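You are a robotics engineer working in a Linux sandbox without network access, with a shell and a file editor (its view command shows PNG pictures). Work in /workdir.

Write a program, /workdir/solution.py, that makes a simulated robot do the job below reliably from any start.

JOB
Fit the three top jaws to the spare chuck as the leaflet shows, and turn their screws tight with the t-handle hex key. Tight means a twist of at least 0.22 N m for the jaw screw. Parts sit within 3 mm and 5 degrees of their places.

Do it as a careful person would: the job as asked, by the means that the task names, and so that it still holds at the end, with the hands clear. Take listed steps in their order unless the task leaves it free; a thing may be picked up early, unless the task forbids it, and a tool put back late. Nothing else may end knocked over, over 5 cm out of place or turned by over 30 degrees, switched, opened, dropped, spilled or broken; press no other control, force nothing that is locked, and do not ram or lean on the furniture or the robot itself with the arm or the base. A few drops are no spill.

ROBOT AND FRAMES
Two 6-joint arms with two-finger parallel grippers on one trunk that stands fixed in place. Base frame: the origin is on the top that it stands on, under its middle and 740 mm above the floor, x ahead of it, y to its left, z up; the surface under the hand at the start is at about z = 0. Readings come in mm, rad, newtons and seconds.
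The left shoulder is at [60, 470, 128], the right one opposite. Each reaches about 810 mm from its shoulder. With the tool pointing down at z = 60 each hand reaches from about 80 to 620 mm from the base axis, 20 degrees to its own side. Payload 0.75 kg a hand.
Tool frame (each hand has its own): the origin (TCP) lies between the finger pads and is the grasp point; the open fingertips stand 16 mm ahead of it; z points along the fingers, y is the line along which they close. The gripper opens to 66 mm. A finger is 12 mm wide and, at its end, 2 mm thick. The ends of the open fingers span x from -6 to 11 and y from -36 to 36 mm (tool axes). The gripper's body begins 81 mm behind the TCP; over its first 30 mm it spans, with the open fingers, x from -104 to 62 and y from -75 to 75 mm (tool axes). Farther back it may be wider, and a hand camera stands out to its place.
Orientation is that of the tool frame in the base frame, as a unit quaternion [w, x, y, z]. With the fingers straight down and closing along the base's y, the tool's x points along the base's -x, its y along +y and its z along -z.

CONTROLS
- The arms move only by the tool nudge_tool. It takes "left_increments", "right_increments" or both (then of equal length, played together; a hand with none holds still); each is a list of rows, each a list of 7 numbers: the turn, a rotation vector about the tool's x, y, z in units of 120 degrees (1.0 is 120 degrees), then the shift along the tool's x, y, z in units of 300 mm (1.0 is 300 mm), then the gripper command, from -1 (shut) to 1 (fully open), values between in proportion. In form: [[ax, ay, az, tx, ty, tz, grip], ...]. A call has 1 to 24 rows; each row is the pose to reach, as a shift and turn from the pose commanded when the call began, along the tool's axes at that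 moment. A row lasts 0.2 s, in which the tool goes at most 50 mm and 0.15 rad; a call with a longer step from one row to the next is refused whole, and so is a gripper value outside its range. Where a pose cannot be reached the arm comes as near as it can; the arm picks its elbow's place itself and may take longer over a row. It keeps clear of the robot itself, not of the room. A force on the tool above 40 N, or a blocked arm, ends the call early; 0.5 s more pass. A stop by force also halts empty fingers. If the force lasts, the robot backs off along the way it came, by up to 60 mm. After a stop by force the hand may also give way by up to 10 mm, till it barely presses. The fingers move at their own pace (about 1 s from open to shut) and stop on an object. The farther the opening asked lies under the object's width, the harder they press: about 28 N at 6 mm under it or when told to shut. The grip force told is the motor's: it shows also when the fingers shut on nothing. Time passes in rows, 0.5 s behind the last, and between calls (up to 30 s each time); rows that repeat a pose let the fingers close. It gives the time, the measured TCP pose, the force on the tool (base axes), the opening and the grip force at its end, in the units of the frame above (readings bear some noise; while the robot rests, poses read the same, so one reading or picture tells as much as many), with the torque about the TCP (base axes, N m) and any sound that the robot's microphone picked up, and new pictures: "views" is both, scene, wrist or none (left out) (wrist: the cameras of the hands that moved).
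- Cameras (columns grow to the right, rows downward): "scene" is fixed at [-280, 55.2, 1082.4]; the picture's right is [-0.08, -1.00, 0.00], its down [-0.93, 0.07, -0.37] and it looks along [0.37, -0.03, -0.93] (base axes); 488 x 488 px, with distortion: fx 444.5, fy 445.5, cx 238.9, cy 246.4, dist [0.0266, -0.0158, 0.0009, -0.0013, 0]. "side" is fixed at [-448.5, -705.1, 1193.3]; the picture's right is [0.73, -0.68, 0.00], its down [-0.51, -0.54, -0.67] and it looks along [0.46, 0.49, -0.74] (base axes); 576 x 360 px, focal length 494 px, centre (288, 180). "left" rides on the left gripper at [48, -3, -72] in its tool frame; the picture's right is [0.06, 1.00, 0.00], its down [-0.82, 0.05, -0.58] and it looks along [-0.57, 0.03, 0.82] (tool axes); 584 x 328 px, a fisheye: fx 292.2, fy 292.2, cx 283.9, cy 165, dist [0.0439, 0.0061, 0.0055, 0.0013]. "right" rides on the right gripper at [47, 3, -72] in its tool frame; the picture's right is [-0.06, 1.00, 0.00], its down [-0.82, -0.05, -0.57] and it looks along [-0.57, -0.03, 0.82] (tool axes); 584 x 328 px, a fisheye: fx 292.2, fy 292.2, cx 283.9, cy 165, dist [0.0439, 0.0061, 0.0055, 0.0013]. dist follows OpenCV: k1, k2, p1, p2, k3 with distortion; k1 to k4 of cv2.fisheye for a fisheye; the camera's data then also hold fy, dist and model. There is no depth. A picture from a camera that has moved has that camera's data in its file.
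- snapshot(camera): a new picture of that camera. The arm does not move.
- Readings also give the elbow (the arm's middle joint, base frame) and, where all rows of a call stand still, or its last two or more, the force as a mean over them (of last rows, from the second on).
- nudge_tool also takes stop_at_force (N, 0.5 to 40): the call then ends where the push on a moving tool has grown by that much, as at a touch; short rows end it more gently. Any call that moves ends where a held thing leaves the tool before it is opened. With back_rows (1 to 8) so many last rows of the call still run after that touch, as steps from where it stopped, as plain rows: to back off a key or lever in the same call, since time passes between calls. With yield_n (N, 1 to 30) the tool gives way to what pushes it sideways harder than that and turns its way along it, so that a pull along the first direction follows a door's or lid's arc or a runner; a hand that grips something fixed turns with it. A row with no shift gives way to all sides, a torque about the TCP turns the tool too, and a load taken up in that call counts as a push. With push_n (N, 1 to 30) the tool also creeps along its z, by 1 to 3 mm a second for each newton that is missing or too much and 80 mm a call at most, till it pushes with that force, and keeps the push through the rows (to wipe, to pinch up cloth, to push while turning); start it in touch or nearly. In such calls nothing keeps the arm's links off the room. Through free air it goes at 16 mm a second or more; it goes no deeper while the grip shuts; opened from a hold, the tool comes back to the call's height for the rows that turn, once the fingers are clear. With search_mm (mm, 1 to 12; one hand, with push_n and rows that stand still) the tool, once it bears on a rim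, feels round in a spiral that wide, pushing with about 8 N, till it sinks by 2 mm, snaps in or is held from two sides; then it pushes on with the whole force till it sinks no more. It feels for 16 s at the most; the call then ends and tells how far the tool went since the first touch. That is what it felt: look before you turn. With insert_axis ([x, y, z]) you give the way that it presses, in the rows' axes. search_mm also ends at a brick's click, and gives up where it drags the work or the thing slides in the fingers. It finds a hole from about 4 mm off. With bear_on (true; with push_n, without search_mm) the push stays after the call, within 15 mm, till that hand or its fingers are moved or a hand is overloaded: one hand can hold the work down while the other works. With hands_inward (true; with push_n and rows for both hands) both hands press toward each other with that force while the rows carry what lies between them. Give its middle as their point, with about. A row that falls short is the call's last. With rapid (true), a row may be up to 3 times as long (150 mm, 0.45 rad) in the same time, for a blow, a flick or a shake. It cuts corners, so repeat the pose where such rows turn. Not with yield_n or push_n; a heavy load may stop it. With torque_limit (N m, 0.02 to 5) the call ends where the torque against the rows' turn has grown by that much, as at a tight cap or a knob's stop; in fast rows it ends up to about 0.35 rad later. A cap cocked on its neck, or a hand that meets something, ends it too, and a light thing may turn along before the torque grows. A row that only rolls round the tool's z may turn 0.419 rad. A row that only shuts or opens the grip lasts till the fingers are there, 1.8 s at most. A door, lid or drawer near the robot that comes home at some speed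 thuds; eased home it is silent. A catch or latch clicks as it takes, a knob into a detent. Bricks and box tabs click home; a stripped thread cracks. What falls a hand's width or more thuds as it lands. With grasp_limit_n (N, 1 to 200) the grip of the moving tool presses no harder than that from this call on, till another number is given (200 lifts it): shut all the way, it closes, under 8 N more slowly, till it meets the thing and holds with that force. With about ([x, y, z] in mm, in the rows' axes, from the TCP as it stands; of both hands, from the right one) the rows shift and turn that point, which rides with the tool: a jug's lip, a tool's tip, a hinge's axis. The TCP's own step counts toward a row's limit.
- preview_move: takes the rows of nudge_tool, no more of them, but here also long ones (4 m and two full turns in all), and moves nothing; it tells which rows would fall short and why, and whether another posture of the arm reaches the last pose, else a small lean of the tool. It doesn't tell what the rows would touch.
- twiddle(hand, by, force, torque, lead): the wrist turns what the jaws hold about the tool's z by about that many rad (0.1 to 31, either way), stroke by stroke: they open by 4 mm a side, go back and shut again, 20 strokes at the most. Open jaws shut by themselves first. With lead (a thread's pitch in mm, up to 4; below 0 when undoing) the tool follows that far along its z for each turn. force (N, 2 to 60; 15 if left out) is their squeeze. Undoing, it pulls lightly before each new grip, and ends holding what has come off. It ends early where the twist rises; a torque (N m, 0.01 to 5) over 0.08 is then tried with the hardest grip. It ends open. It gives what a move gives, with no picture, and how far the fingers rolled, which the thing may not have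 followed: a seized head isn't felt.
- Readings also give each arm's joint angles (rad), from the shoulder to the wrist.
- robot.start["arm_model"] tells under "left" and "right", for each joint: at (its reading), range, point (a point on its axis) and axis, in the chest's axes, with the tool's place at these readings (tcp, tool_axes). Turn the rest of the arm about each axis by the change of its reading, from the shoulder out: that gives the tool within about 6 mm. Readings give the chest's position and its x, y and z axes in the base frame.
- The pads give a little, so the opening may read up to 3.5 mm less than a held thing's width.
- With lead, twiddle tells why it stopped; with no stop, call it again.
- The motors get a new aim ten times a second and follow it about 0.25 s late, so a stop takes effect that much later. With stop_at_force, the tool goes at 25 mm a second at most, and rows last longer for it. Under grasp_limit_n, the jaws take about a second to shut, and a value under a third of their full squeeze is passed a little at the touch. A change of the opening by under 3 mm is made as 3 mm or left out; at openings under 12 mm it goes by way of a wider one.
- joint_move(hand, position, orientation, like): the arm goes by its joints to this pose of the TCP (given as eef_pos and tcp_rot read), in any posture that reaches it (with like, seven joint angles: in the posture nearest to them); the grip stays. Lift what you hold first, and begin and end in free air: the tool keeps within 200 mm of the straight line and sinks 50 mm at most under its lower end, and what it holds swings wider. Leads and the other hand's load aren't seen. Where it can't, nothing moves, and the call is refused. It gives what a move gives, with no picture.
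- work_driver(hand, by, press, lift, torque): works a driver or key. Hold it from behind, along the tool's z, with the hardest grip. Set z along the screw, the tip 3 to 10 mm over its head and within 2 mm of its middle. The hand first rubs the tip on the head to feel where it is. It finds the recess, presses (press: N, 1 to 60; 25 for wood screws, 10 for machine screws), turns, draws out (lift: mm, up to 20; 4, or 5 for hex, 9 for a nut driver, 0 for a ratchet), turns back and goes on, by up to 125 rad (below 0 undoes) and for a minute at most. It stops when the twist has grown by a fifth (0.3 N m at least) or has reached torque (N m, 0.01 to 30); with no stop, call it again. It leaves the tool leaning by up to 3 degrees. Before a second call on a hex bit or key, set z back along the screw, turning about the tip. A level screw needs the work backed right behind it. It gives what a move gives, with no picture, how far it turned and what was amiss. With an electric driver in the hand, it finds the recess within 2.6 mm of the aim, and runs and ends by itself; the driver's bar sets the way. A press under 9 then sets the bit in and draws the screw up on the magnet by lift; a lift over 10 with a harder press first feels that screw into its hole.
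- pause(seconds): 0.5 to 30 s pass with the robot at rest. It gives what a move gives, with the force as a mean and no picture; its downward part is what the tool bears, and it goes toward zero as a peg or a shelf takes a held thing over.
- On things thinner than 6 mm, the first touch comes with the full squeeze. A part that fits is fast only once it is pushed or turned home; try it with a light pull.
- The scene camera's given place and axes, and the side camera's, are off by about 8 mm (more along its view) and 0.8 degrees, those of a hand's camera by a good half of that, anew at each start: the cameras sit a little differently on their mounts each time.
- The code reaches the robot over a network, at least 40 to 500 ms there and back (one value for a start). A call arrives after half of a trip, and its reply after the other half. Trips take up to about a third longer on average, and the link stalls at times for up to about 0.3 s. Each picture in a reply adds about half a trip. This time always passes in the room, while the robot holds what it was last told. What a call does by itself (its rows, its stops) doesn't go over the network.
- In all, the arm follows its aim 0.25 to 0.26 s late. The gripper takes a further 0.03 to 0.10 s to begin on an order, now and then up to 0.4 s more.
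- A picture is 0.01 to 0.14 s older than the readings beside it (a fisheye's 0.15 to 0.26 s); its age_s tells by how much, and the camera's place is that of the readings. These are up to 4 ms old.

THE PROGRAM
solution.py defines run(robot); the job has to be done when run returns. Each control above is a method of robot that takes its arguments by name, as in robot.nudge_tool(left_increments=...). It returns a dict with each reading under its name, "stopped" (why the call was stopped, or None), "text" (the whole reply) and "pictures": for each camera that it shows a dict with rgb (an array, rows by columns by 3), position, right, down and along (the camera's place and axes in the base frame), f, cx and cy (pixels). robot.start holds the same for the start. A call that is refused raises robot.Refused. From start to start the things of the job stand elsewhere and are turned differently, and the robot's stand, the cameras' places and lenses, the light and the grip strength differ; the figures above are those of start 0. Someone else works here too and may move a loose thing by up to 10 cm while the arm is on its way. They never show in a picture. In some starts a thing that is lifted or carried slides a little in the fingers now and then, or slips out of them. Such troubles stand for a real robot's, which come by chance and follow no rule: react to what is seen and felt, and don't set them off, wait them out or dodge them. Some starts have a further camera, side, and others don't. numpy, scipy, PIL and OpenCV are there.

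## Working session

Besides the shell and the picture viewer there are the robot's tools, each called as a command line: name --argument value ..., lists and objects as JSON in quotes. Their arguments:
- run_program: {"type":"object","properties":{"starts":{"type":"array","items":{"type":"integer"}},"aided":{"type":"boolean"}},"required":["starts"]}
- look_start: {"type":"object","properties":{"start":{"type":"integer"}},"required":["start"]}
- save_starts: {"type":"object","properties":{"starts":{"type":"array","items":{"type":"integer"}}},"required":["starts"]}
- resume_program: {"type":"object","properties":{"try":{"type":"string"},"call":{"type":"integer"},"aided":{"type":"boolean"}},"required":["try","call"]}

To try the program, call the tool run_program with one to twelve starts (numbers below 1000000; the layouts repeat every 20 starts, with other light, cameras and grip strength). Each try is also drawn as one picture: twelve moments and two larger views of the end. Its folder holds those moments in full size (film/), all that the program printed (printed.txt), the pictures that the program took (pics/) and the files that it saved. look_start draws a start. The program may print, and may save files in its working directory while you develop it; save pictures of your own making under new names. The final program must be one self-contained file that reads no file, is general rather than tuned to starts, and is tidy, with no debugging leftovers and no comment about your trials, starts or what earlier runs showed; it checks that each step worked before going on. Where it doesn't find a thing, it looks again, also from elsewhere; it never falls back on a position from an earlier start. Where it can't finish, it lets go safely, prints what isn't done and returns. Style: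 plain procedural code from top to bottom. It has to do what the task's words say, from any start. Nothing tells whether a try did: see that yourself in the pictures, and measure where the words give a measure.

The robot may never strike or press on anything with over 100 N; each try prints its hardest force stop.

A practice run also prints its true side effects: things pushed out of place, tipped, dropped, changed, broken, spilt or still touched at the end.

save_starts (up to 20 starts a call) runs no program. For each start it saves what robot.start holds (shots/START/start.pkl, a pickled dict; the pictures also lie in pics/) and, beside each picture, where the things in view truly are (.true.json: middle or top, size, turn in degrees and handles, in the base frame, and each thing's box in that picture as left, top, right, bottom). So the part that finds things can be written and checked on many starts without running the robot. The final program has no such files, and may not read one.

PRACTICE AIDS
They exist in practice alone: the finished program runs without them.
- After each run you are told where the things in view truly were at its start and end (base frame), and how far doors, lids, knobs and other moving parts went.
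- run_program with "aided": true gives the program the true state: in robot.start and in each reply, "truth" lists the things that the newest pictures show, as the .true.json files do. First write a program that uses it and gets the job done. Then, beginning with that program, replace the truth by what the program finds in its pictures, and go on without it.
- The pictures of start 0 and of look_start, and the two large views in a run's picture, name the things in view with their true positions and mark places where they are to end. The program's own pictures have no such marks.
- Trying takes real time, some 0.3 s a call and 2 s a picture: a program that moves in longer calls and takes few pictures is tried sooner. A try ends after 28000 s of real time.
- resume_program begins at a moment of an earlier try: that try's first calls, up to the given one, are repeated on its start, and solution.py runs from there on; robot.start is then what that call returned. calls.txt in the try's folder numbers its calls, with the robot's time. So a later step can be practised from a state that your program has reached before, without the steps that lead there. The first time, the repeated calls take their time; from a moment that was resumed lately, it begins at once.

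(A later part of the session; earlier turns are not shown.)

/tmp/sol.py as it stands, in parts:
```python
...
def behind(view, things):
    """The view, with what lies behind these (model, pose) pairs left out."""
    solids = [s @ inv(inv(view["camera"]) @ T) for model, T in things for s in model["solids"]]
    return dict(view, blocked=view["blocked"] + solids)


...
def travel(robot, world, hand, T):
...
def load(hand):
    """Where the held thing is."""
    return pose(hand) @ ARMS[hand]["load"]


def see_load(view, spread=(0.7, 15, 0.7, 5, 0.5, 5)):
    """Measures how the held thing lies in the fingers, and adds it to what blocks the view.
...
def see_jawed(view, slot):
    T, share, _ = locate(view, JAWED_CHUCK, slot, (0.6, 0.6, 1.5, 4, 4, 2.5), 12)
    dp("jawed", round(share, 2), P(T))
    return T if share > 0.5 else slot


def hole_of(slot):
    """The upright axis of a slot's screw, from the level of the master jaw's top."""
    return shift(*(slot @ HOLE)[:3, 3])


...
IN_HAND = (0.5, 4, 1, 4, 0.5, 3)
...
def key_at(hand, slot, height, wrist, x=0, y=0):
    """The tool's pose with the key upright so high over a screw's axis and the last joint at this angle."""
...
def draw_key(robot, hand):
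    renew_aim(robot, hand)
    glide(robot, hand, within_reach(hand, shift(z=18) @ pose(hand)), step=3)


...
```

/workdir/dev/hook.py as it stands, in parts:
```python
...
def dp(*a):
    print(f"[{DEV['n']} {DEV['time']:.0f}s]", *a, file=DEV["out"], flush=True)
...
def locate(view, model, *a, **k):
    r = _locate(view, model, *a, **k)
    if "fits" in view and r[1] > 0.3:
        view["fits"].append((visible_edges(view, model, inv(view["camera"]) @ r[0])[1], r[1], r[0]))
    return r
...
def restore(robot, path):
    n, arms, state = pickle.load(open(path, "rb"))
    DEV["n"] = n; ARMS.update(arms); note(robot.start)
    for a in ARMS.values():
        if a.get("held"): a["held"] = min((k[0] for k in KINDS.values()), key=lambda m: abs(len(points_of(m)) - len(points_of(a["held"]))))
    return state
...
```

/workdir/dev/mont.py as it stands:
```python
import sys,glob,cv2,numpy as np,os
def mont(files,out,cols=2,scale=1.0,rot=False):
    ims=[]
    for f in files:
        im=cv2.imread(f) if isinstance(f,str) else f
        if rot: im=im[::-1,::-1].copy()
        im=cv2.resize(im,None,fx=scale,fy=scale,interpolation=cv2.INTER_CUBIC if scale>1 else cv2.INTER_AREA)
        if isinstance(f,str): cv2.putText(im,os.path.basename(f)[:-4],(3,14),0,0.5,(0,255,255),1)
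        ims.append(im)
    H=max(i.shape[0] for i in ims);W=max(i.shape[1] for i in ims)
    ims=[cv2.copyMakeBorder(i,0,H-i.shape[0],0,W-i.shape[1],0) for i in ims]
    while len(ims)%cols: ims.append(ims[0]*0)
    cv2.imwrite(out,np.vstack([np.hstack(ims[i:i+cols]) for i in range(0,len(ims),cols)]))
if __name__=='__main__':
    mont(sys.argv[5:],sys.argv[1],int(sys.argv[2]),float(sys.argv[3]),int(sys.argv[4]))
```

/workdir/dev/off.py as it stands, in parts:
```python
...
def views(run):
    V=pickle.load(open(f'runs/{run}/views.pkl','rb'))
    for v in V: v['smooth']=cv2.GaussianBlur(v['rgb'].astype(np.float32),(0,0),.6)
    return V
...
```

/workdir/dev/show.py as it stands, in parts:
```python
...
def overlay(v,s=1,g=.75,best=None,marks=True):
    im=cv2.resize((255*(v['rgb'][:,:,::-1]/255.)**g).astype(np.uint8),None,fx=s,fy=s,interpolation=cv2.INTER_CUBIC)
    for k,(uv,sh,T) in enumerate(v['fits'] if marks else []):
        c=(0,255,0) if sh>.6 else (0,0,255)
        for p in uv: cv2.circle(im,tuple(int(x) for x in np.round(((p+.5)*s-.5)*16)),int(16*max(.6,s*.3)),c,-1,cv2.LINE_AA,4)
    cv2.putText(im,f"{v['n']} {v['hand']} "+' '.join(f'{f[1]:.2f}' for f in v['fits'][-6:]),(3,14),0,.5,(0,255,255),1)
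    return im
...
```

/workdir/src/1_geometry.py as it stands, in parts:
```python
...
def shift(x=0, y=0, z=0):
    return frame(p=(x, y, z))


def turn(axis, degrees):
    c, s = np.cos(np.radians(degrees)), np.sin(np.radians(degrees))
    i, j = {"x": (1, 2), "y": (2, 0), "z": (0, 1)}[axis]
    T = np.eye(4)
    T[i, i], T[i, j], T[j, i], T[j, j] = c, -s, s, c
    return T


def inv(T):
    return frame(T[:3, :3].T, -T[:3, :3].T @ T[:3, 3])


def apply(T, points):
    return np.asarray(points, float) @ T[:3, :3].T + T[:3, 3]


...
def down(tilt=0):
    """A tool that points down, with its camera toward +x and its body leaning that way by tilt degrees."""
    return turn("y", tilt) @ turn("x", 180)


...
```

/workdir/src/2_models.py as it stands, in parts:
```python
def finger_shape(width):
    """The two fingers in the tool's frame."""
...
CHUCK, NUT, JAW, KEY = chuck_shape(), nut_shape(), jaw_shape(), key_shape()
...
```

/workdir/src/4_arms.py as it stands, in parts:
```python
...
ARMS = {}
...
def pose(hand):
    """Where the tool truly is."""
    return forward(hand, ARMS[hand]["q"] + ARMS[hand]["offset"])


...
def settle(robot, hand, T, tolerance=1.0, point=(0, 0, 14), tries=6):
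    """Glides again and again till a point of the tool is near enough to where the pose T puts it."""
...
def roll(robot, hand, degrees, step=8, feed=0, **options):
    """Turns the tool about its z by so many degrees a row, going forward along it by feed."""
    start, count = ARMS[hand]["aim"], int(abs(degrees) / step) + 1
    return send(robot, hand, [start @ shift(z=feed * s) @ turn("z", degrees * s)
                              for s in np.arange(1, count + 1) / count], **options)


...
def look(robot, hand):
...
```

```bash
cd /workdir; cat src/7_fitting.py src/8_screws.py dev/hook.py dev/r4.py dev/r7.py build.sh dev/show.py dev/lg.py dev/off.py
```

```text
# ------------------------------------------------------------------ nuts and jaws

def on_chuck(world, slot):
    """What has been fitted so far, as (model, pose) pairs, when this slot is seen at this pose."""
    out = []
    for other in world["slots"]:
        T = slot @ turn("z", 120 * np.round((yaw_of(other["pose"]) - yaw_of(slot)) / 120))
        out += [(model, T @ seat) for name, model, seat in (("nut", NUT, NUT_SEAT), ("jaw", JAW, JAW_SEAT))
                if other[name]]
    return out


def see_slot(view, world, slot):
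    """The slot's pose as this view has it, which is what counts for a hand in this posture."""
    T, share, _ = locate(behind(view, on_chuck(world, slot)), CHUCK, slot, (0.6, 0.6, 1.5, 4, 4, 2.5), 12)
    return T if share > 0.55 else slot


def press_in(robot, hand, direction, force=8, search=3):
    """Pushes along a direction of the base frame and feels for the way in."""
    axis = ARMS[hand]["aim"][:3, :3].T @ direction
    return send(robot, hand, [ARMS[hand]["aim"]], push_n=force, search_mm=search, insert_axis=[float(x) for x in axis])


def nut_at(slot, depth, side=0, height=0, cant=0):
    """A nut whose lower left front corner lies so deep in the slot. Canted (0 to 1), that corner leads."""
    corner = shift(15, 8.3, 0)
    return (slot @ NUT_SEAT @ shift(depth - 29.1, side, height) @ corner @ turn("z", -7 * cant) @ turn("y", -10 * cant)
            @ inv(corner))


def nut_corner(slot, T):
    """Depth, side and height of that corner for a nut whose pose is T."""
    return apply(inv(nut_at(slot, 0)) @ T, (15, 8.3, 0)) - (15, 8.3, 0)


def nut_grips(robot, world, slot):
    """Grips by the back of the neck, from either end, with which the hand can get to the slot."""
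    grips = []
    for tilt in (20, 27, 33, 38, 10):
        grip = shift(-4, 0, 10.7) @ down(tilt) @ shift(-8.3, 0, -13.8)
        poses = [nut_at(slot, *place) @ grip for place in ((-7, 0, 20, 1), (-7, 0, -1, 1), (16, 0, 0, 0))]
        if room(poses, 24, [leaflet_solid(world)]) > 0 and route(robot, world, "left", poses[0], poses[1:]):
            grips += [(turn("z", flip), grip) for flip in (0, 180)]
    return grips


def start_nut(robot, world, slot):
    """Slides the held nut into the slot as far as the fingers allow. Gives the slot's pose, or None.

    The leading corner goes into the open middle of the slot's mouth and is then drawn to its floor and wall.
    """
    hand, arm = "left", ARMS["left"]

    def tool(*place):
        return nut_at(slot, *place) @ inv(arm["load"])

    def corner():
        return nut_corner(slot, load(hand))

    if not travel(robot, world, hand, tool(-7, -2.5, 20, 1)):
        return None
    for attempt in range(8):
        view = look(robot, hand)
        if see_load(view) < 0.5 or not allowed(robot, hand, [tool(-6, -2.5, 4, 1), tool(14)]):
            return None
        slot = see_slot(view, world, slot)
        dp("corner", corner(), P(inv(arm["load"])), P(slot))
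        glide(robot, hand, tool(-6.5, -2.5, 4.5, 1))
        if attempt == 0:
            continue
        settle(robot, hand, tool(-3, -2.5, 4.5, 1), 1.8, apply(arm["load"], (15, 8.3, 0)))
        dp("  settled", corner())
        glide(robot, hand, tool(3.5, -2.5, 4.5, 1), step=1.5, free=False)
        dp("  touch", corner())
        glide(robot, hand, tool(5, 6, -6, 1), step=1.5, free=False)
        dp("  drawn", corner())
        if np.abs(corner()[1:]).max() < 1.6:
            glide(robot, hand, tool(9, 3, -3, 0.6), step=1.5, free=False)
            dp("  in", corner())
        if corner()[0] > 3.5:
            glide(robot, hand, tool(17, 0, 0, 0), step=1.5, free=False)
            dp("  home", corner())
            if corner()[0] > 10 and np.abs(corner()[1:]).max() < 2:
                return slot
        glide(robot, hand, shift(*slot[:3, 0] * (corner()[0] + 6)) @ pose(hand), step=2)
    return None


def see_nut(view, slot):
    """How deep the nut lies in the slot, or None if it does not show there."""
    guess = nut_at(slot, 20)
    T, share, _ = locate(behind(view, [(CHUCK, slot)]), NUT, guess, (1.5, 3, 2, 20, 0.6, 0.5), 3,
                         [shift(x) for x in range(-12, 11, 2)])
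    top = colours(view, T, [(x, y, 18.3) for x in (-12, -8, 8, 12) for y in (-3, 3)])
    dp("see_nut", round(share, 2), nut_corner(slot, T), np.median(top, 0))
    return nut_corner(slot, T)[0] if share > 0.45 and np.median(top[:, 1]) > 50 else None


def push_nut_home(robot, world, slot):
    """Lets go of the nut and pushes it to the slot's end with the shut fingers."""
    hand, arm = "left", ARMS["left"]
    depth = nut_corner(slot, load(hand))[0]
    tilt = 180 - lean_of(inv(arm["load"])) - 8
    pusher = shift(-15 - 7.3 * np.tan(np.radians(tilt + 11.3)), 0, 11) @ down(tilt) @ shift(-8.3, 0, -13.8)
    set_fingers(robot, hand, 25)
    glide(robot, hand, nut_at(slot, depth - 4, 0, 2) @ pusher, step=3)
    settle(robot, hand, nut_at(slot, depth - 4) @ pusher, 1.7, tries=3)
    set_fingers(robot, hand, 0)
    for beyond in (6, 9, 12):
        glide(robot, hand, nut_at(slot, 29.1 + beyond) @ pusher, step=2, free=False)
        dp("pushed", nut_corner(slot, pose(hand) @ inv(pusher)))
        glide(robot, hand, nut_at(slot, 24) @ pusher, step=3)
        view = look(robot, hand)
        slot = see_slot(view, world, slot)
        depth = see_nut(view, slot)
        if depth is None or depth > 28.4:
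            break
    glide(robot, hand, shift(z=40) @ pose(hand))
    return depth is not None and depth > 28.4


def fit_nut(robot, world, slot):
    grips = nut_grips(robot, world, slot["pose"])
    for _ in range(6):
        survey(robot, world, "left", {kind: sum(not s[kind] for s in world["slots"]) for kind in ("nut", "jaw")})
        if pick(robot, world, "left", "nut", grips) is not None:
            seen = start_nut(robot, world, slot["pose"])
            if seen is not None and push_nut_home(robot, world, seen):
                slot["nut"] = True
                return
            raise Failed("nut")
    raise Failed("a T-nut could not be slid into its slot")


def jaw_grips(robot, world, slot):
    """Grips across the jaw, over its weight, with which the hand can get to its seat."""
    grips = []
    for heading, tilt in ((180, 10), (180, 20), (180, 0), (0, 10), (0, 0), (180, 28), (180, -10), (0, 20), (0, -10)):
        grip = shift(-2, 0, 21) @ turn("z", heading) @ down(tilt) @ shift(-2, 0, -2)
        poses = [slot @ shift(z=z) @ JAW_SEAT @ grip for z in (50, -2)]
        if room(poses, 44, [leaflet_solid(world)] + parts_around(world)) > 3 and route(robot, world, "left", poses[0], poses[1:]):
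            grips.append((np.eye(4), grip))
    return grips


def set_jaw(robot, world, slot):
    """Sets the held jaw on its master jaw. Gives whether it sits there."""
    hand, arm = "left", ARMS["left"]
    if not travel(robot, world, hand, slot @ shift(z=48) @ JAW_SEAT @ inv(arm["load"])):
        return False
    for height in (14, 7, None):
        view = look(robot, hand)
        if see_load(view) < 0.5:
            return False
        slot = see_slot(view, world, slot)
        dp("jaw at", P(inv(slot @ JAW_SEAT) @ load(hand)), P(slot), P(inv(arm["load"])))
        if height:
            glide(robot, hand, slot @ shift(z=height) @ JAW_SEAT @ inv(arm["load"]))
    if not lower_into(robot, hand, slot @ JAW_SEAT, 5.5, 1.3):
        return False
    view = look(robot, hand)
    see_load(view)
    slot = see_slot(view, world, slot)
    dp("jaw pressed", P(inv(slot @ JAW_SEAT) @ load(hand)))
    set_fingers(robot, hand, 44)
    glide(robot, hand, shift(z=30) @ pose(hand))
    view = look(robot, hand)
    slot = see_slot(behind(view, [(JAW, slot @ JAW_SEAT)]), world, slot)
    T, share, _ = locate(view, JAW, slot @ JAW_SEAT, (4, 4, 4, 3, 3, 3), 10)
    dp("jaw sits", round(share, 2), P(inv(slot @ JAW_SEAT) @ T))
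    return True


def fit_jaw(robot, world, slot):
    grips = jaw_grips(robot, world, slot["pose"])
    for _ in range(6):
        survey(robot, world, "left", {"jaw": sum(not s["jaw"] for s in world["slots"])})
        if pick(robot, world, "left", "jaw", grips) is not None:
            if set_jaw(robot, world, slot["pose"]):
                slot["jaw"] = True
                return
            raise Failed("jaw")
    raise Failed("a top jaw could not be set on its master jaw")


# ------------------------------------------------------------------ screws

def see_jawed(view, slot):
    T, share, _ = locate(view, JAWED_CHUCK, slot, (0.6, 0.6, 1.5, 4, 4, 2.5), 12)
    dp("jawed", round(share, 2), P(T))
    return T if share > 0.5 else slot


def hole_of(slot):
    """The upright axis of a slot's screw, from the level of the master jaw's top."""
    return shift(*(slot @ HOLE)[:3, 3])


def screw_grip(robot, world, slot):
    """A heading and a grip by the head with which the right hand can bring a screw to its hole."""
    hand, solids, options = "right", furniture(world) + parts_around(world), []
    for heading in range(0, 360, 15):
        for tilt in range(-40, 41, 10):
            grip = shift(z=23.5 + 0.07 * abs(tilt)) @ down(tilt) @ shift(-3.4, 0, -13.8)
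            poses = [hole_of(slot) @ turn("z", heading) @ shift(z=z) @ grip for z in (45, 10)]
            if all(reachable(hand, T) for T in poses) and room(poses, 26, solids) > 1:
                cost = abs(tilt - 5) + max(0, 60 - bend(hand, poses[0])) + 0.05 * abs(joints(hand, poses[0])[5])
                options.append((cost, heading, grip, poses))
    for _, heading, grip, poses in sorted(options, key=lambda item: item[0])[:25]:
        if route(robot, world, hand, poses[0], poses[1:]):
            return heading, grip
    raise Failed("the hand cannot reach a screw's hole")


def set_screw(robot, world, slot, heading):
    """Stands the held screw in the jaw's hole. Gives whether it is seen there."""
    hand, arm = "right", ARMS["right"]

    def at(height):
        return hole_of(slot) @ turn("z", heading) @ shift(z=height)

    if not travel(robot, world, hand, at(45) @ inv(arm["load"])):
        return False
    for height in (31, 23):
        view = look(robot, hand)
        if see_load(view) < 0.5:
            return False
        slot = see_jawed(view, slot)
        dp("screw", P(inv(arm["load"])), P(inv(at(0)) @ load(hand)))
        settle(robot, hand, at(height) @ inv(arm["load"]), 1.0, arm["load"][:3, 3], 3)
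    if not lower_into(robot, hand, at(7), 15, 4):
        return False
    set_fingers(robot, hand, 26)
    glide(robot, hand, shift(z=25) @ pose(hand))
    view = look(robot, hand)
    slot = see_jawed(view, slot)
    T, share, _ = locate(behind(view, [(JAWED_CHUCK, slot)]), SCREW_HEAD, at(2), (2, 2, 0.5, 1, 1, 10), 3,
                         [shift(z=z) for z in range(-6, 16, 3)])
    dp("stands", round(share, 2), P(inv(at(0)) @ T))
    return True


def fit_screw(robot, world, slot):
    heading, grip = screw_grip(robot, world, slot["pose"])
    dp("grip", heading, P(grip))
    for _ in range(6):
        survey(robot, world, "right", {"screw": sum(not s["screw"] for s in world["slots"]), "key": 1})
        world["screw"] = [shift(*T[:3, 3]) for T in world["screw"]]
        grips = [(turn("z", a), grip) for a in (180, 270, 225, 315, 135, 90)]
        if pick(robot, world, "right", "screw", grips) is not None:
            if set_screw(robot, world, slot["pose"], heading):
                slot["screw"] = True
                return
            raise Failed("screw")
    raise Failed("a screw could not be stood in its jaw")




# ================= DEV HOOKS
import pickle, time, os, traceback
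np.set_printoptions(precision=1, suppress=True, linewidth=200)
DEV = {"n": 0, "log": [], "views": [], "time": 0, "truth": None, "out": open("dev.txt", "w")}
def dp(*a):
    print(f"[{DEV['n']} {DEV['time']:.0f}s]", *a, file=DEV["out"], flush=True)
def P(T):
    return f"({T[0,3]:.1f},{T[1,3]:.1f},{T[2,3]:.1f} yaw {yaw_of(T):.1f} lean {lean_of(T):.1f})"
class Spy:
    def __init__(self, robot):
        self.r = robot; self.start = robot.start; self.Refused = robot.Refused
        DEV["truth"] = robot.start.get("truth")
    def __getattr__(self, name):
        f = getattr(self.r, name)
        def call(**k):
            r = f(**k)
            DEV["n"] += 1
            DEV["time"] = r.get("time", DEV["time"])
            if r.get("truth"): DEV["truth"] = r["truth"]
            DEV["log"].append((DEV["n"], name, k, {a: b for a, b in r.items() if a != "pictures"}))
            if r.get("stopped"): dp("  STOP", name, r["stopped"][:200])
            return r
        return call
_look = look
def look(robot, hand):
    v = _look(robot, hand); v["n"] = DEV["n"]; v["fits"] = []; v["truth"] = DEV["truth"]; DEV["views"].append(v); return v
_locate = locate
def locate(view, model, *a, **k):
    r = _locate(view, model, *a, **k)
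    if "fits" in view and r[1] > 0.3:
        view["fits"].append((visible_edges(view, model, inv(view["camera"]) @ r[0])[1], r[1], r[0]))
    return r
def checkpoint(name, state):
    pickle.dump((DEV["n"], ARMS, state), open(f"ck_{name}.pkl", "wb")); dp("checkpoint", name)
def restore(robot, path):
    n, arms, state = pickle.load(open(path, "rb"))
    DEV["n"] = n; ARMS.update(arms); note(robot.start)
    for a in ARMS.values():
        if a.get("held"): a["held"] = min((k[0] for k in KINDS.values()), key=lambda m: abs(len(points_of(m)) - len(points_of(a["held"]))))
    return state
def finish():
    pickle.dump(DEV["log"], open("log.pkl", "wb"))
    pickle.dump([{k: x for k, x in v.items() if k not in ("smooth", "maps")} for v in DEV["views"]], open("views.pkl", "wb"))
def run(robot):
    t = time.process_time()
    try:
        main(Spy(robot))
    except Exception:
        print(traceback.format_exc()[-900:]); dp(traceback.format_exc())
    finally:
        finish(); print("calls", DEV["n"], "time", round(DEV["time"]), "cpu", round(time.process_time() - t))
def trace(name, show=lambda r: r):
    f = globals()[name]
    def g(*a, **k):
        r = f(*a, **k)
        dp(name, show(r)); return r
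    globals()[name] = g
trace("pick", lambda r: r is not None and [(P(r), a["width"], P(inv(a["load"]))) for a in ARMS.values() if a["held"]])
trace("press_in", lambda r: [l for l in r["text"].split("\n") if "since" in l])
trace("choose_grip", lambda r: r and (P(r[0] @ r[1]), round(180 - lean_of(r[2])), round(yaw_of(r[2]))))
trace("nut_grips", lambda r: [round(180 - lean_of(g)) for f, g in r[::2]])
trace("jaw_grips", lambda r: [(round(yaw_of(g)), round(180 - lean_of(g))) for f, g in r])
def flow(robot, world):
    for name, step in (("nut", fit_nut), ("jaw", fit_jaw), ("screw", fit_screw)):
        if name == "screw": rest(robot, world, "left")
        for k, slot in enumerate(world["slots"]):
            if not slot[name]:
                step(robot, world, slot); checkpoint(f"{name}{k}", world)
    tighten_all(robot, world)
    print("ALL DONE")
def main(robot):
    start_arms(robot)
    world = {"leaflet": find_leaflet(robot.start["pictures"]["scene"])[1], "nut": [], "jaw": [], "screw": [], "key": []}
    clear_leaflet(robot)
    for h in ARMS:
        calibrate_mount(robot, h)
    world["chuck"] = chuck = calibrate_arms(robot)
    dp("chuck", P(chuck), ARMS["left"]["offset"], ARMS["right"]["offset"])
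    poses = [chuck @ turn("z", a) for a in (0, 120, 240)]
    world["slots"] = [{"pose": T, "nut": False, "jaw": False, "screw": False, "tight": False} for T in sorted(poses, key=lambda T: T[0, 0] + 0.3 * T[1, 0])]
    checkpoint("cal", world)
    flow(robot, world)
def main(robot):
    world = restore(robot, "/workdir/runs/017_start8/ck_screw2.pkl")
    for a in ARMS.values(): a["held"] = None
    for s in world["slots"]: s["tight"] = False
    world["key"] = []
    survey(robot, world, "right", {"key": 1})
    flow(robot, world)
#!/bin/bash
# usage: build.sh            -> final program
#        build.sh dev/xx.py  -> with hooks and that file
cd /workdir
cat src/[1-9]*.py > /tmp/sol.py
if [ -n "$1" ]; then cat dev/hook.py "$@" >> /tmp/sol.py; fi
python3 -m pyflakes /tmp/sol.py 2>/dev/null | grep -v redefinition | head
python3 -c "import ast;ast.parse(open('/tmp/sol.py').read())" && cp /tmp/sol.py solution.py
"""python3 dev/show.py run out cols scale [n ...] : views with overlays (rotated upright)"""
import sys,pickle,cv2,numpy as np,glob
sys.path.insert(0,'dev')
from mont import mont
def overlay(v,s=1,g=.75,best=None,marks=True):
    im=cv2.resize((255*(v['rgb'][:,:,::-1]/255.)**g).astype(np.uint8),None,fx=s,fy=s,interpolation=cv2.INTER_CUBIC)
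    for k,(uv,sh,T) in enumerate(v['fits'] if marks else []):
        c=(0,255,0) if sh>.6 else (0,0,255)
        for p in uv: cv2.circle(im,tuple(int(x) for x in np.round(((p+.5)*s-.5)*16)),int(16*max(.6,s*.3)),c,-1,cv2.LINE_AA,4)
    cv2.putText(im,f"{v['n']} {v['hand']} "+' '.join(f'{f[1]:.2f}' for f in v['fits'][-6:]),(3,14),0,.5,(0,255,255),1)
    return im
if __name__=='__main__':
    V=pickle.load(open(glob.glob(f'runs/{sys.argv[1]}')[0]+'/views.pkl','rb'))
    ns=sys.argv[5:]; marks='raw' not in ns; ns=[n for n in ns if n!='raw']
    def sel(n):
        return not ns or any((int(a.split('-')[0])<=n<=int(a.split('-')[-1])) for a in ns)
    mont([overlay(v,float(sys.argv[4]),marks=marks) for v in V if sel(v['n'])],sys.argv[2],int(sys.argv[3]))
import pickle,sys,glob,numpy as np
L=pickle.load(open(glob.glob('runs/'+sys.argv[1])[0]+'/log.pkl','rb')); h=sys.argv[2]; a,b=int(sys.argv[3]),int(sys.argv[4])
for n,name,k,r in L:
    if a<=n<=b:
        if 'time' not in r: print(n,name,r['text'][:150] if name!='snapshot' else ''); continue
        rows=k.get(h+'_increments',[])
        extra=[l for l in r['text'].split('\n') if not l.startswith(('time','left_','right_','chest','left joints','right joints'))]
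        print(n,name[:5],len(rows),{x:y for x,y in k.items() if 'incr' not in x and x!='seconds'} or '',r['time'],r[h+'_eef_pos'],'F',r[h+'_contact_force'],'w',r[h+'_width'],r[h+'_grip_force'],*extra)
import pickle,sys,json,glob,time,numpy as np
exec(''.join(open(f).read() for f in sorted(glob.glob('src/[1-9]*.py'))))
np.set_printoptions(precision=2,suppress=True,linewidth=200)
sys.path.insert(0,'dev')
from mont import mont
def views(run):
    V=pickle.load(open(f'runs/{run}/views.pkl','rb'))
    for v in V: v['smooth']=cv2.GaussianBlur(v['rgb'].astype(np.float32),(0,0),.6)
    return V
def ck(run,name): return pickle.load(open(f'runs/{run}/ck_{name}.pkl','rb'))
def truth(run):
    s=int(run.split('start')[1])%20; out={}
    for f in glob.glob(f'shots/{s}/pics/*.true.json'):
        for t in json.load(open(f))['things']: out[t['name'],tuple(t['centre'])]=t
    return list(out.values())
def P(T): return f"({T[0,3]:.1f},{T[1,3]:.1f},{T[2,3]:.1f} yaw {yaw_of(T):.1f} lean {lean_of(T):.1f})"
def draw(v,items,s=2,g=.7,crop=None):
    im=cv2.resize((255*(v['rgb'][:,:,::-1]/255.)**g).astype(np.uint8),None,fx=s,fy=s,interpolation=cv2.INTER_CUBIC)
    for k,(m,T) in enumerate(items):
        for p in visible_edges(v,m,inv(v['camera'])@T)[1]: cv2.circle(im,tuple(int(x) for x in np.round(((p+.5)*s-.5)*16)),int(16*max(.7,s*.28)),[(0,255,0),(0,0,255),(255,0,255),(255,255,0)][k%4],-1,cv2.LINE_AA,4)
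    if crop is not None:
        u,w=np.array(crop[:2])*s; r=int(crop[2]*s); im=np.pad(im,((r,r),(r,r),(0,0)))[int(w):int(w)+2*r,int(u):int(u)+2*r]
    return np.ascontiguousarray(im)
def rect(v,T,ax,rng,s=6,g=.6):
    u,w=np.meshgrid(np.arange(rng[0],rng[1],1/s),np.arange(rng[3],rng[2],-1/s))
    uv=project(v,apply(inv(v['camera'])@T,np.stack(np.broadcast_arrays(*ax(u,w)),-1)))
    im=cv2.remap(v['rgb'][:,:,::-1].copy(),uv.astype(np.float32),None,cv2.INTER_CUBIC)
    im=(255*(im/255.)**g).astype(np.uint8)
    for x in range(-200,200,5):
        X=int((x-rng[0])*s); Y=int((rng[3]-x)*s); l=12 if x%10==0 else 6
        cv2.line(im,(X,0),(X,l),(255,0,0),1); cv2.line(im,(0,Y),(l,Y),(255,0,0),1)
        if x%10==0: cv2.putText(im,str(x),(X-8,25),0,.4,(255,0,0),1); cv2.putText(im,str(x),(14,Y+4),0,.4,(255,0,0),1)
    return im
def joint(fn,d,free,items,reaches=(4,3,3,2,2,2,1.5),sig=2.0):
    """items: [view, T in camera frame]"""
    d=dict(d); d0=dict(d)
    for reach in reaches:
        m=fn(d); dm=[]
        for k in free:
            e=dict(d); e[k]+=1e-3; dm.append((fn(e)['edges'][:,:3]-m['edges'][:,:3])/1e-3)
        n=len(free); A=np.eye(n)/sig**2; b=np.array([(d0[k]-d[k])/sig**2 for k in free]); keep=[];res=[]
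        for v,T in items:
            i,uv,nr=visible_edges(v,m,T)
            if len(i)<12: keep.append(None); continue
            off,cl=find_steps(v,uv,nr,reach); w=cl*np.where(crowded(uv,nr),.2,1)/(1+(off/(.35*reach))**2)**2
            Q=m['edges'][i,:3]
            J=np.column_stack([((project(v,apply(T@exp(x),Q))-uv)*nr).sum(1)/1e-4 for x in np.eye(6)*1e-4])
            K=np.column_stack([((project(v,apply(T,Q+x[i]*1e-3))-uv)*nr).sum(1)/1e-3 for x in dm])
            Hp=J.T@(w[:,None]*J)+np.diag([100,100,100,.003,.003,.003]); Hpk=J.T@(w[:,None]*K); g=J.T@(w*off)
            Hi=np.linalg.inv(Hp)
            A+=K.T@(w[:,None]*K)-Hpk.T@Hi@Hpk; b+=K.T@(w*off)-Hpk.T@Hi@g
            keep.append((Hi,Hpk,g)); res.append(np.mean(np.minimum(2*cl,1)*(np.abs(off)<.7)))
        x=np.linalg.solve(A,b)
        for k,val in zip(free,x): d[k]+=val
        for it,kp in zip(items,keep):
            if kp: it[1]=it[1]@exp(kp[0]@(kp[2]-kp[1]@x))
    s=np.sqrt(np.diag(np.linalg.inv(A)))*.4
    print(' '.join(f'{k}={d[k]:.2f}({e:.2f})' for k,e in zip(free,s))); print('shares',np.round(res,2))
    return d
```

```bash
cd /workdir; cat runs/022_start8/printed.txt | tail -30; ls runs/022_start8/film runs/022_start8/pics | head -60; python3 dev/show.py 022_start8 v/a.png 2 1.3 500-565
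```

```text
Traceback (most recent call last):
  File "solution.py", line 1488, in run
    main(Spy(robot))
    ~~~~^^^^^^^^^^^^
  File "solution.py", line 1530, in main
    flow(robot, world)
    ~~~~^^^^^^^^^^^^^^
  File "solution.py", line 1510, in flow
    tighten_all(robot, world)
    ~~~~~~~~~~~^^^^^^^^^^^^^^
  File "solution.py", line 1429, in tighten_all
    tighten(robot, world, hand, slot)
    ~~~~~~~^^^^^^^^^^^^^^^^^^^^^^^^^^
  File "solution.py", line 1387, in tighten
    raise Failed("a screw did not get tight")
<run_path>.Failed: a screw did not get tight

calls 670 time 1226 cpu 1
runs/022_start8/film:
00_689s.png
01_726s.png
02_764s.png
03_806s.png
04_849s.png
05_895s.png
06_943s.png
07_996s.png
08_1050s.png
09_1106s.png
10_1168s.png
11_1226s.png

runs/022_start8/pics:
534_right.json
534_right.png
540_right.json
540_right.png
545_right.json
545_right.png
548_right.json
548_right.png
557_right.json
557_right.png
619_right.json
619_right.png
```

View /workdir/runs/022_start8/film.png

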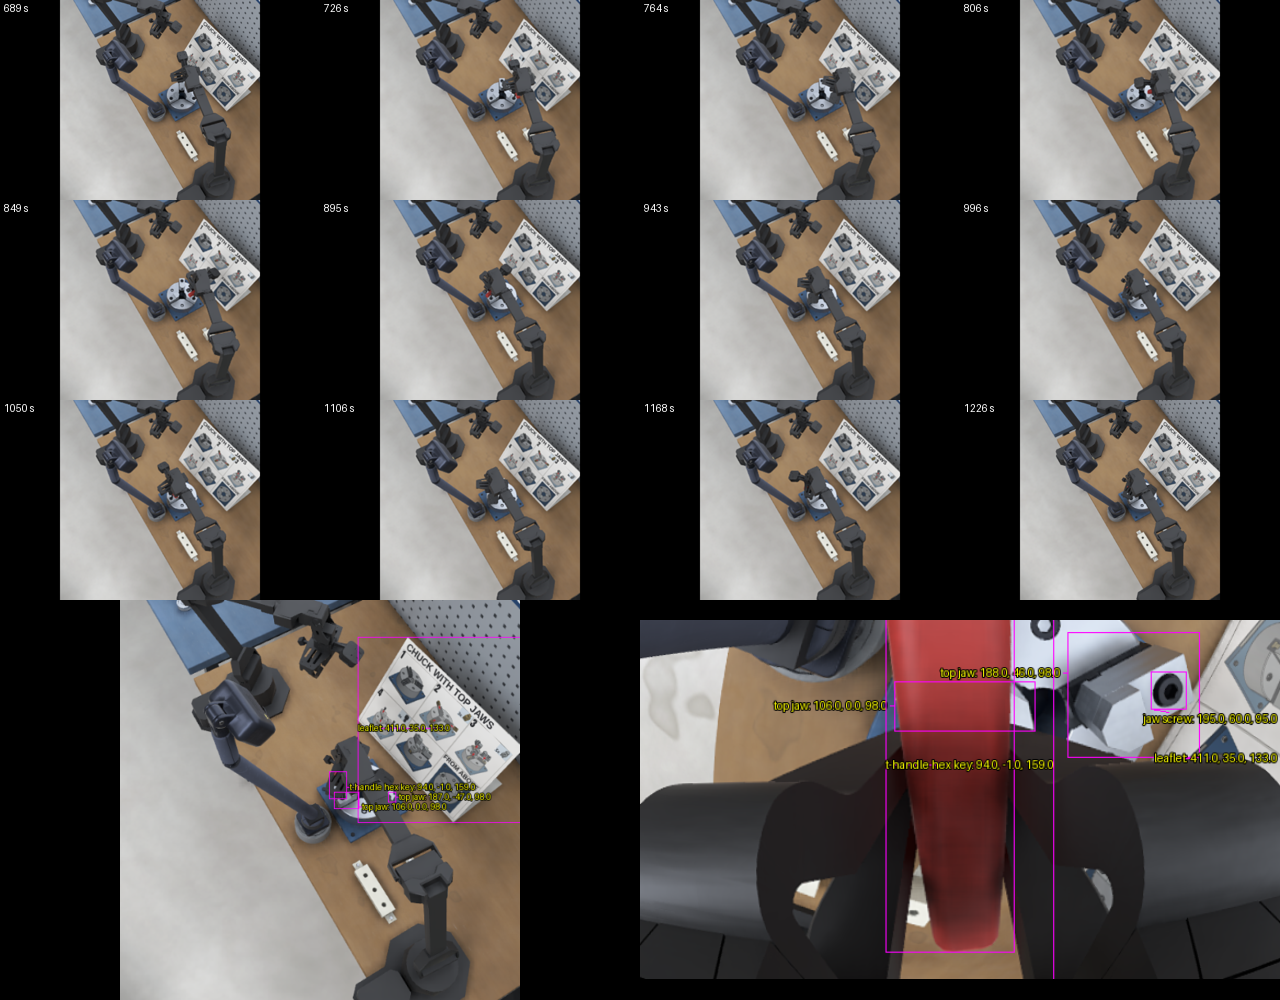

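```bash
cd /workdir; cat runs/022_start8/calls.txt | sed -n '550,562p' | cut -c1-200; cat > dev/r7.py <<'EOF'
def watch_pose(slot, az):
    return hole_of(slot) @ turn("z", az) @ shift(215, 0, 165) @ down(45) @ shift(-47, 0, 72)
def main(robot):
    world = restore(robot, "/workdir/runs/022_start8/ck_tight554.pkl")
    draw_key(robot, "right")
    hand, arm = "right", ARMS["right"]
    slot = world["slots"][0]["pose"]
    travel(robot, world, hand, key_at(hand, slot, 50, 0))
    for az in (115, 60):
        ARMS["left"]["opening"] = 66
        dp("travel", travel(robot, world, "left", watch_pose(slot, az)))
        for wrist in (-155, -65, 25, 115):
            roll(robot, hand, wrist - arm["q"][5])
            settle(robot, hand, key_at(hand, slot, 35, wrist), 1.0, arm["load"][:3, 3], 3)
            view = look(robot, hand)
            sh = see_load(view, IN_HAND)
            seen = see_jawed(view, slot)
            own = inv(hole_of(seen)) @ load(hand)
            v = look(robot, "left")
            v["other"] = (pose(hand), arm["load"], own, arm["width"])
            vb = behind(v, [(finger_shape(arm["width"]), pose(hand))])
            s2 = see_jawed(behind(vb, [(KEY, load(hand))]), slot)
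            T, share, H = locate(vb, KEY, hole_of(s2) @ own, (1.5, 1.5, 2, 4, 4, 3), 8)
            obs = inv(hole_of(s2)) @ T
            dp(az, wrist, "load", arm["load"][:3, 3], round(sh, 2), "own", apply(turn("z", -az), own[:3, 3]), "obs", apply(turn("z", -az), obs[:3, 3]), round(share, 2))
EOF
./build.sh dev/r4.py dev/r7.py
```

```text
550 855.6 s nudge_tool
551 856.5 s nudge_tool
552 857.6 s nudge_tool
553 858.4 s nudge_tool
554 859.3 s nudge_tool
555 860.2 s joint_move
556 862.5 s nudge_tool
557 862.6 s preview_move
558 863.7 s nudge_tool
559 867.8 s nudge_tool
560 868.9 s nudge_tool
561 870.0 s pause
562 870.2 s snapshot
```

resume_program --try "022_start8" --call 554

```text
start 8: the program ran to its end; ended at 951 s after 66 calls; force stops 0; side effects: jaw key is still touched; picture: runs/023_start8/film.png
truly, at the start (base frame, mm): t-nut middle [15.0, 172.0, 9.0], turned 12.0 degrees; top jaw middle [185.0, 137.0, 20.0], turned 33.0 degrees; t-nut middle [4.0, 232.0, 9.0], turned -18.0 degrees; top jaw middle [177.0, 238.0, 20.0], turned -30.0 degrees; t-nut middle [55.0, 306.0, 9.0], turned -3.0 degrees; top jaw middle [248.0, 365.0, 20.0], turned -26.0 degrees; jaw screw middle [50.0, -195.0, 21.0], turned -90.0 degrees; jaw screw middle [50.0, -240.0, 21.0], turned -90.0 degrees; jaw screw middle [50.0, -285.0, 21.0], turned -90.0 degrees; t-handle hex key middle [180.0, -250.0, 57.0], turned -90.0 degrees
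truly, at the end (base frame, mm): top jaw middle [188.0, 46.0, 98.0], turned 60.0 degrees; top jaw middle [187.0, -47.0, 98.0], turned -61.0 degrees; t-nut middle [195.0, 60.0, 72.0], turned -120.0 degrees; top jaw middle [107.0, 1.0, 98.0], turned -179.0 degrees; jaw screw middle [90.0, 0.0, 95.0], turned -91.0 degrees; jaw screw middle [195.0, -60.0, 91.0], turned -84.0 degrees; jaw screw middle [195.0, 60.0, 95.0], turned -104.0 degrees; t-handle hex key middle [93.0, 0.0, 163.0], turned 151.0 degrees; leaflet middle [411.0, 35.0, 133.0], turned -82.0 degrees
calls 620 time 951 cpu 2
```

```bash
cd /workdir; cat runs/023_start8/dev.txt; python3 - <<'EOF'
exec(open('dev/off.py').read())
from show import overlay
V=[v for v in views('023_start8') if v['hand']=='left']
mont([overlay(v,1.3) for v in (V[0],V[1],V[4],V[6])],'v/a.png',2)
EOF
```

```text
[563 874s] travel True
[567 881s] jawed 0.82 (160.3,2.3,79.6 yaw -179.9 lean 0.5)
[569 883s] jawed 0.85 (159.7,3.8,76.9 yaw -179.7 lean 0.6)
[569 883s] 115 -155 load [ 1.3 -0.5 74.9] 0.88 own [-0.7 -0.3 36.2] obs [-0.4 -1.6 36. ] 0.76
[573 889s] jawed 0.7 (160.0,1.6,80.5 yaw 179.9 lean 0.2)
[575 890s] jawed 0.83 (159.9,4.1,76.8 yaw -179.6 lean 0.5)
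[575 890s] 115 -65 load [ 1.5 -0.4 74.7] 0.84 own [-1.8  1.1 32.8] obs [-1.7  5.3 32.7] 0.88
[579 896s] jawed 0.88 (160.7,1.5,79.3 yaw -179.6 lean 0.3)
[581 898s] jawed 0.83 (159.7,3.6,76.4 yaw -179.7 lean 0.6)
[581 898s] 115 25 load [ 1.5 -0.4 74.7] 0.81 own [-1.1  1.5 34.4] obs [-0.3  2.2 33.3] 0.73
[586 904s] jawed 0.71 (160.0,1.7,78.3 yaw -179.3 lean 0.1)
[588 906s] jawed 0.83 (160.0,3.8,76.7 yaw -179.7 lean 0.6)
[588 906s] 115 115 load [ 1.4 -0.4 74.9] 0.85 own [-1.2  0.3 35.9] obs [-0.5 -3.  34. ] 0.9
[591 913s] travel True
[596 924s] jawed 0.84 (159.7,2.1,79.9 yaw -179.8 lean 0.5)
[598 925s] jawed 0.87 (161.6,2.4,78.1 yaw -179.6 lean 0.3)
[598 925s] 60 -155 load [ 1.2 -0.4 74.8] 0.89 own [-2.1 -1.1 33.9] obs [ 1.6 -4.2 34.4] 0.79
[603 932s] jawed 0.75 (160.2,1.9,80.4 yaw -179.8 lean 0.2)
[605 933s] jawed 0.85 (162.0,2.3,78.1 yaw -179.8 lean 0.4)
[605 933s] 60 -65 load [ 1.4 -0.4 74.7] 0.85 own [-1.1 -0.9 33.6] obs [-2.   0.3 33.4] 0.91
[611 941s] jawed 0.89 (160.7,1.6,79.6 yaw -179.6 lean 0.3)
[613 943s] jawed 0.85 (161.7,2.2,78.5 yaw -179.8 lean 0.4)
[613 943s] 60 25 load [ 1.8 -0.4 74.7] 0.84 own [-1.4  0.5 34.8] obs [ 3.6  2.9 34.8] 0.72
[618 950s] jawed 0.72 (160.0,1.9,78.6 yaw -179.2 lean 0.1)
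[620 951s] jawed 0.85 (161.8,2.1,78.5 yaw -179.8 lean 0.3)
[620 951s] 60 115 load [ 1.5 -0.4 74.8] 0.87 own [-1.  -0.8 35.9] obs [-1.  -2.1 33.8] 0.92
```

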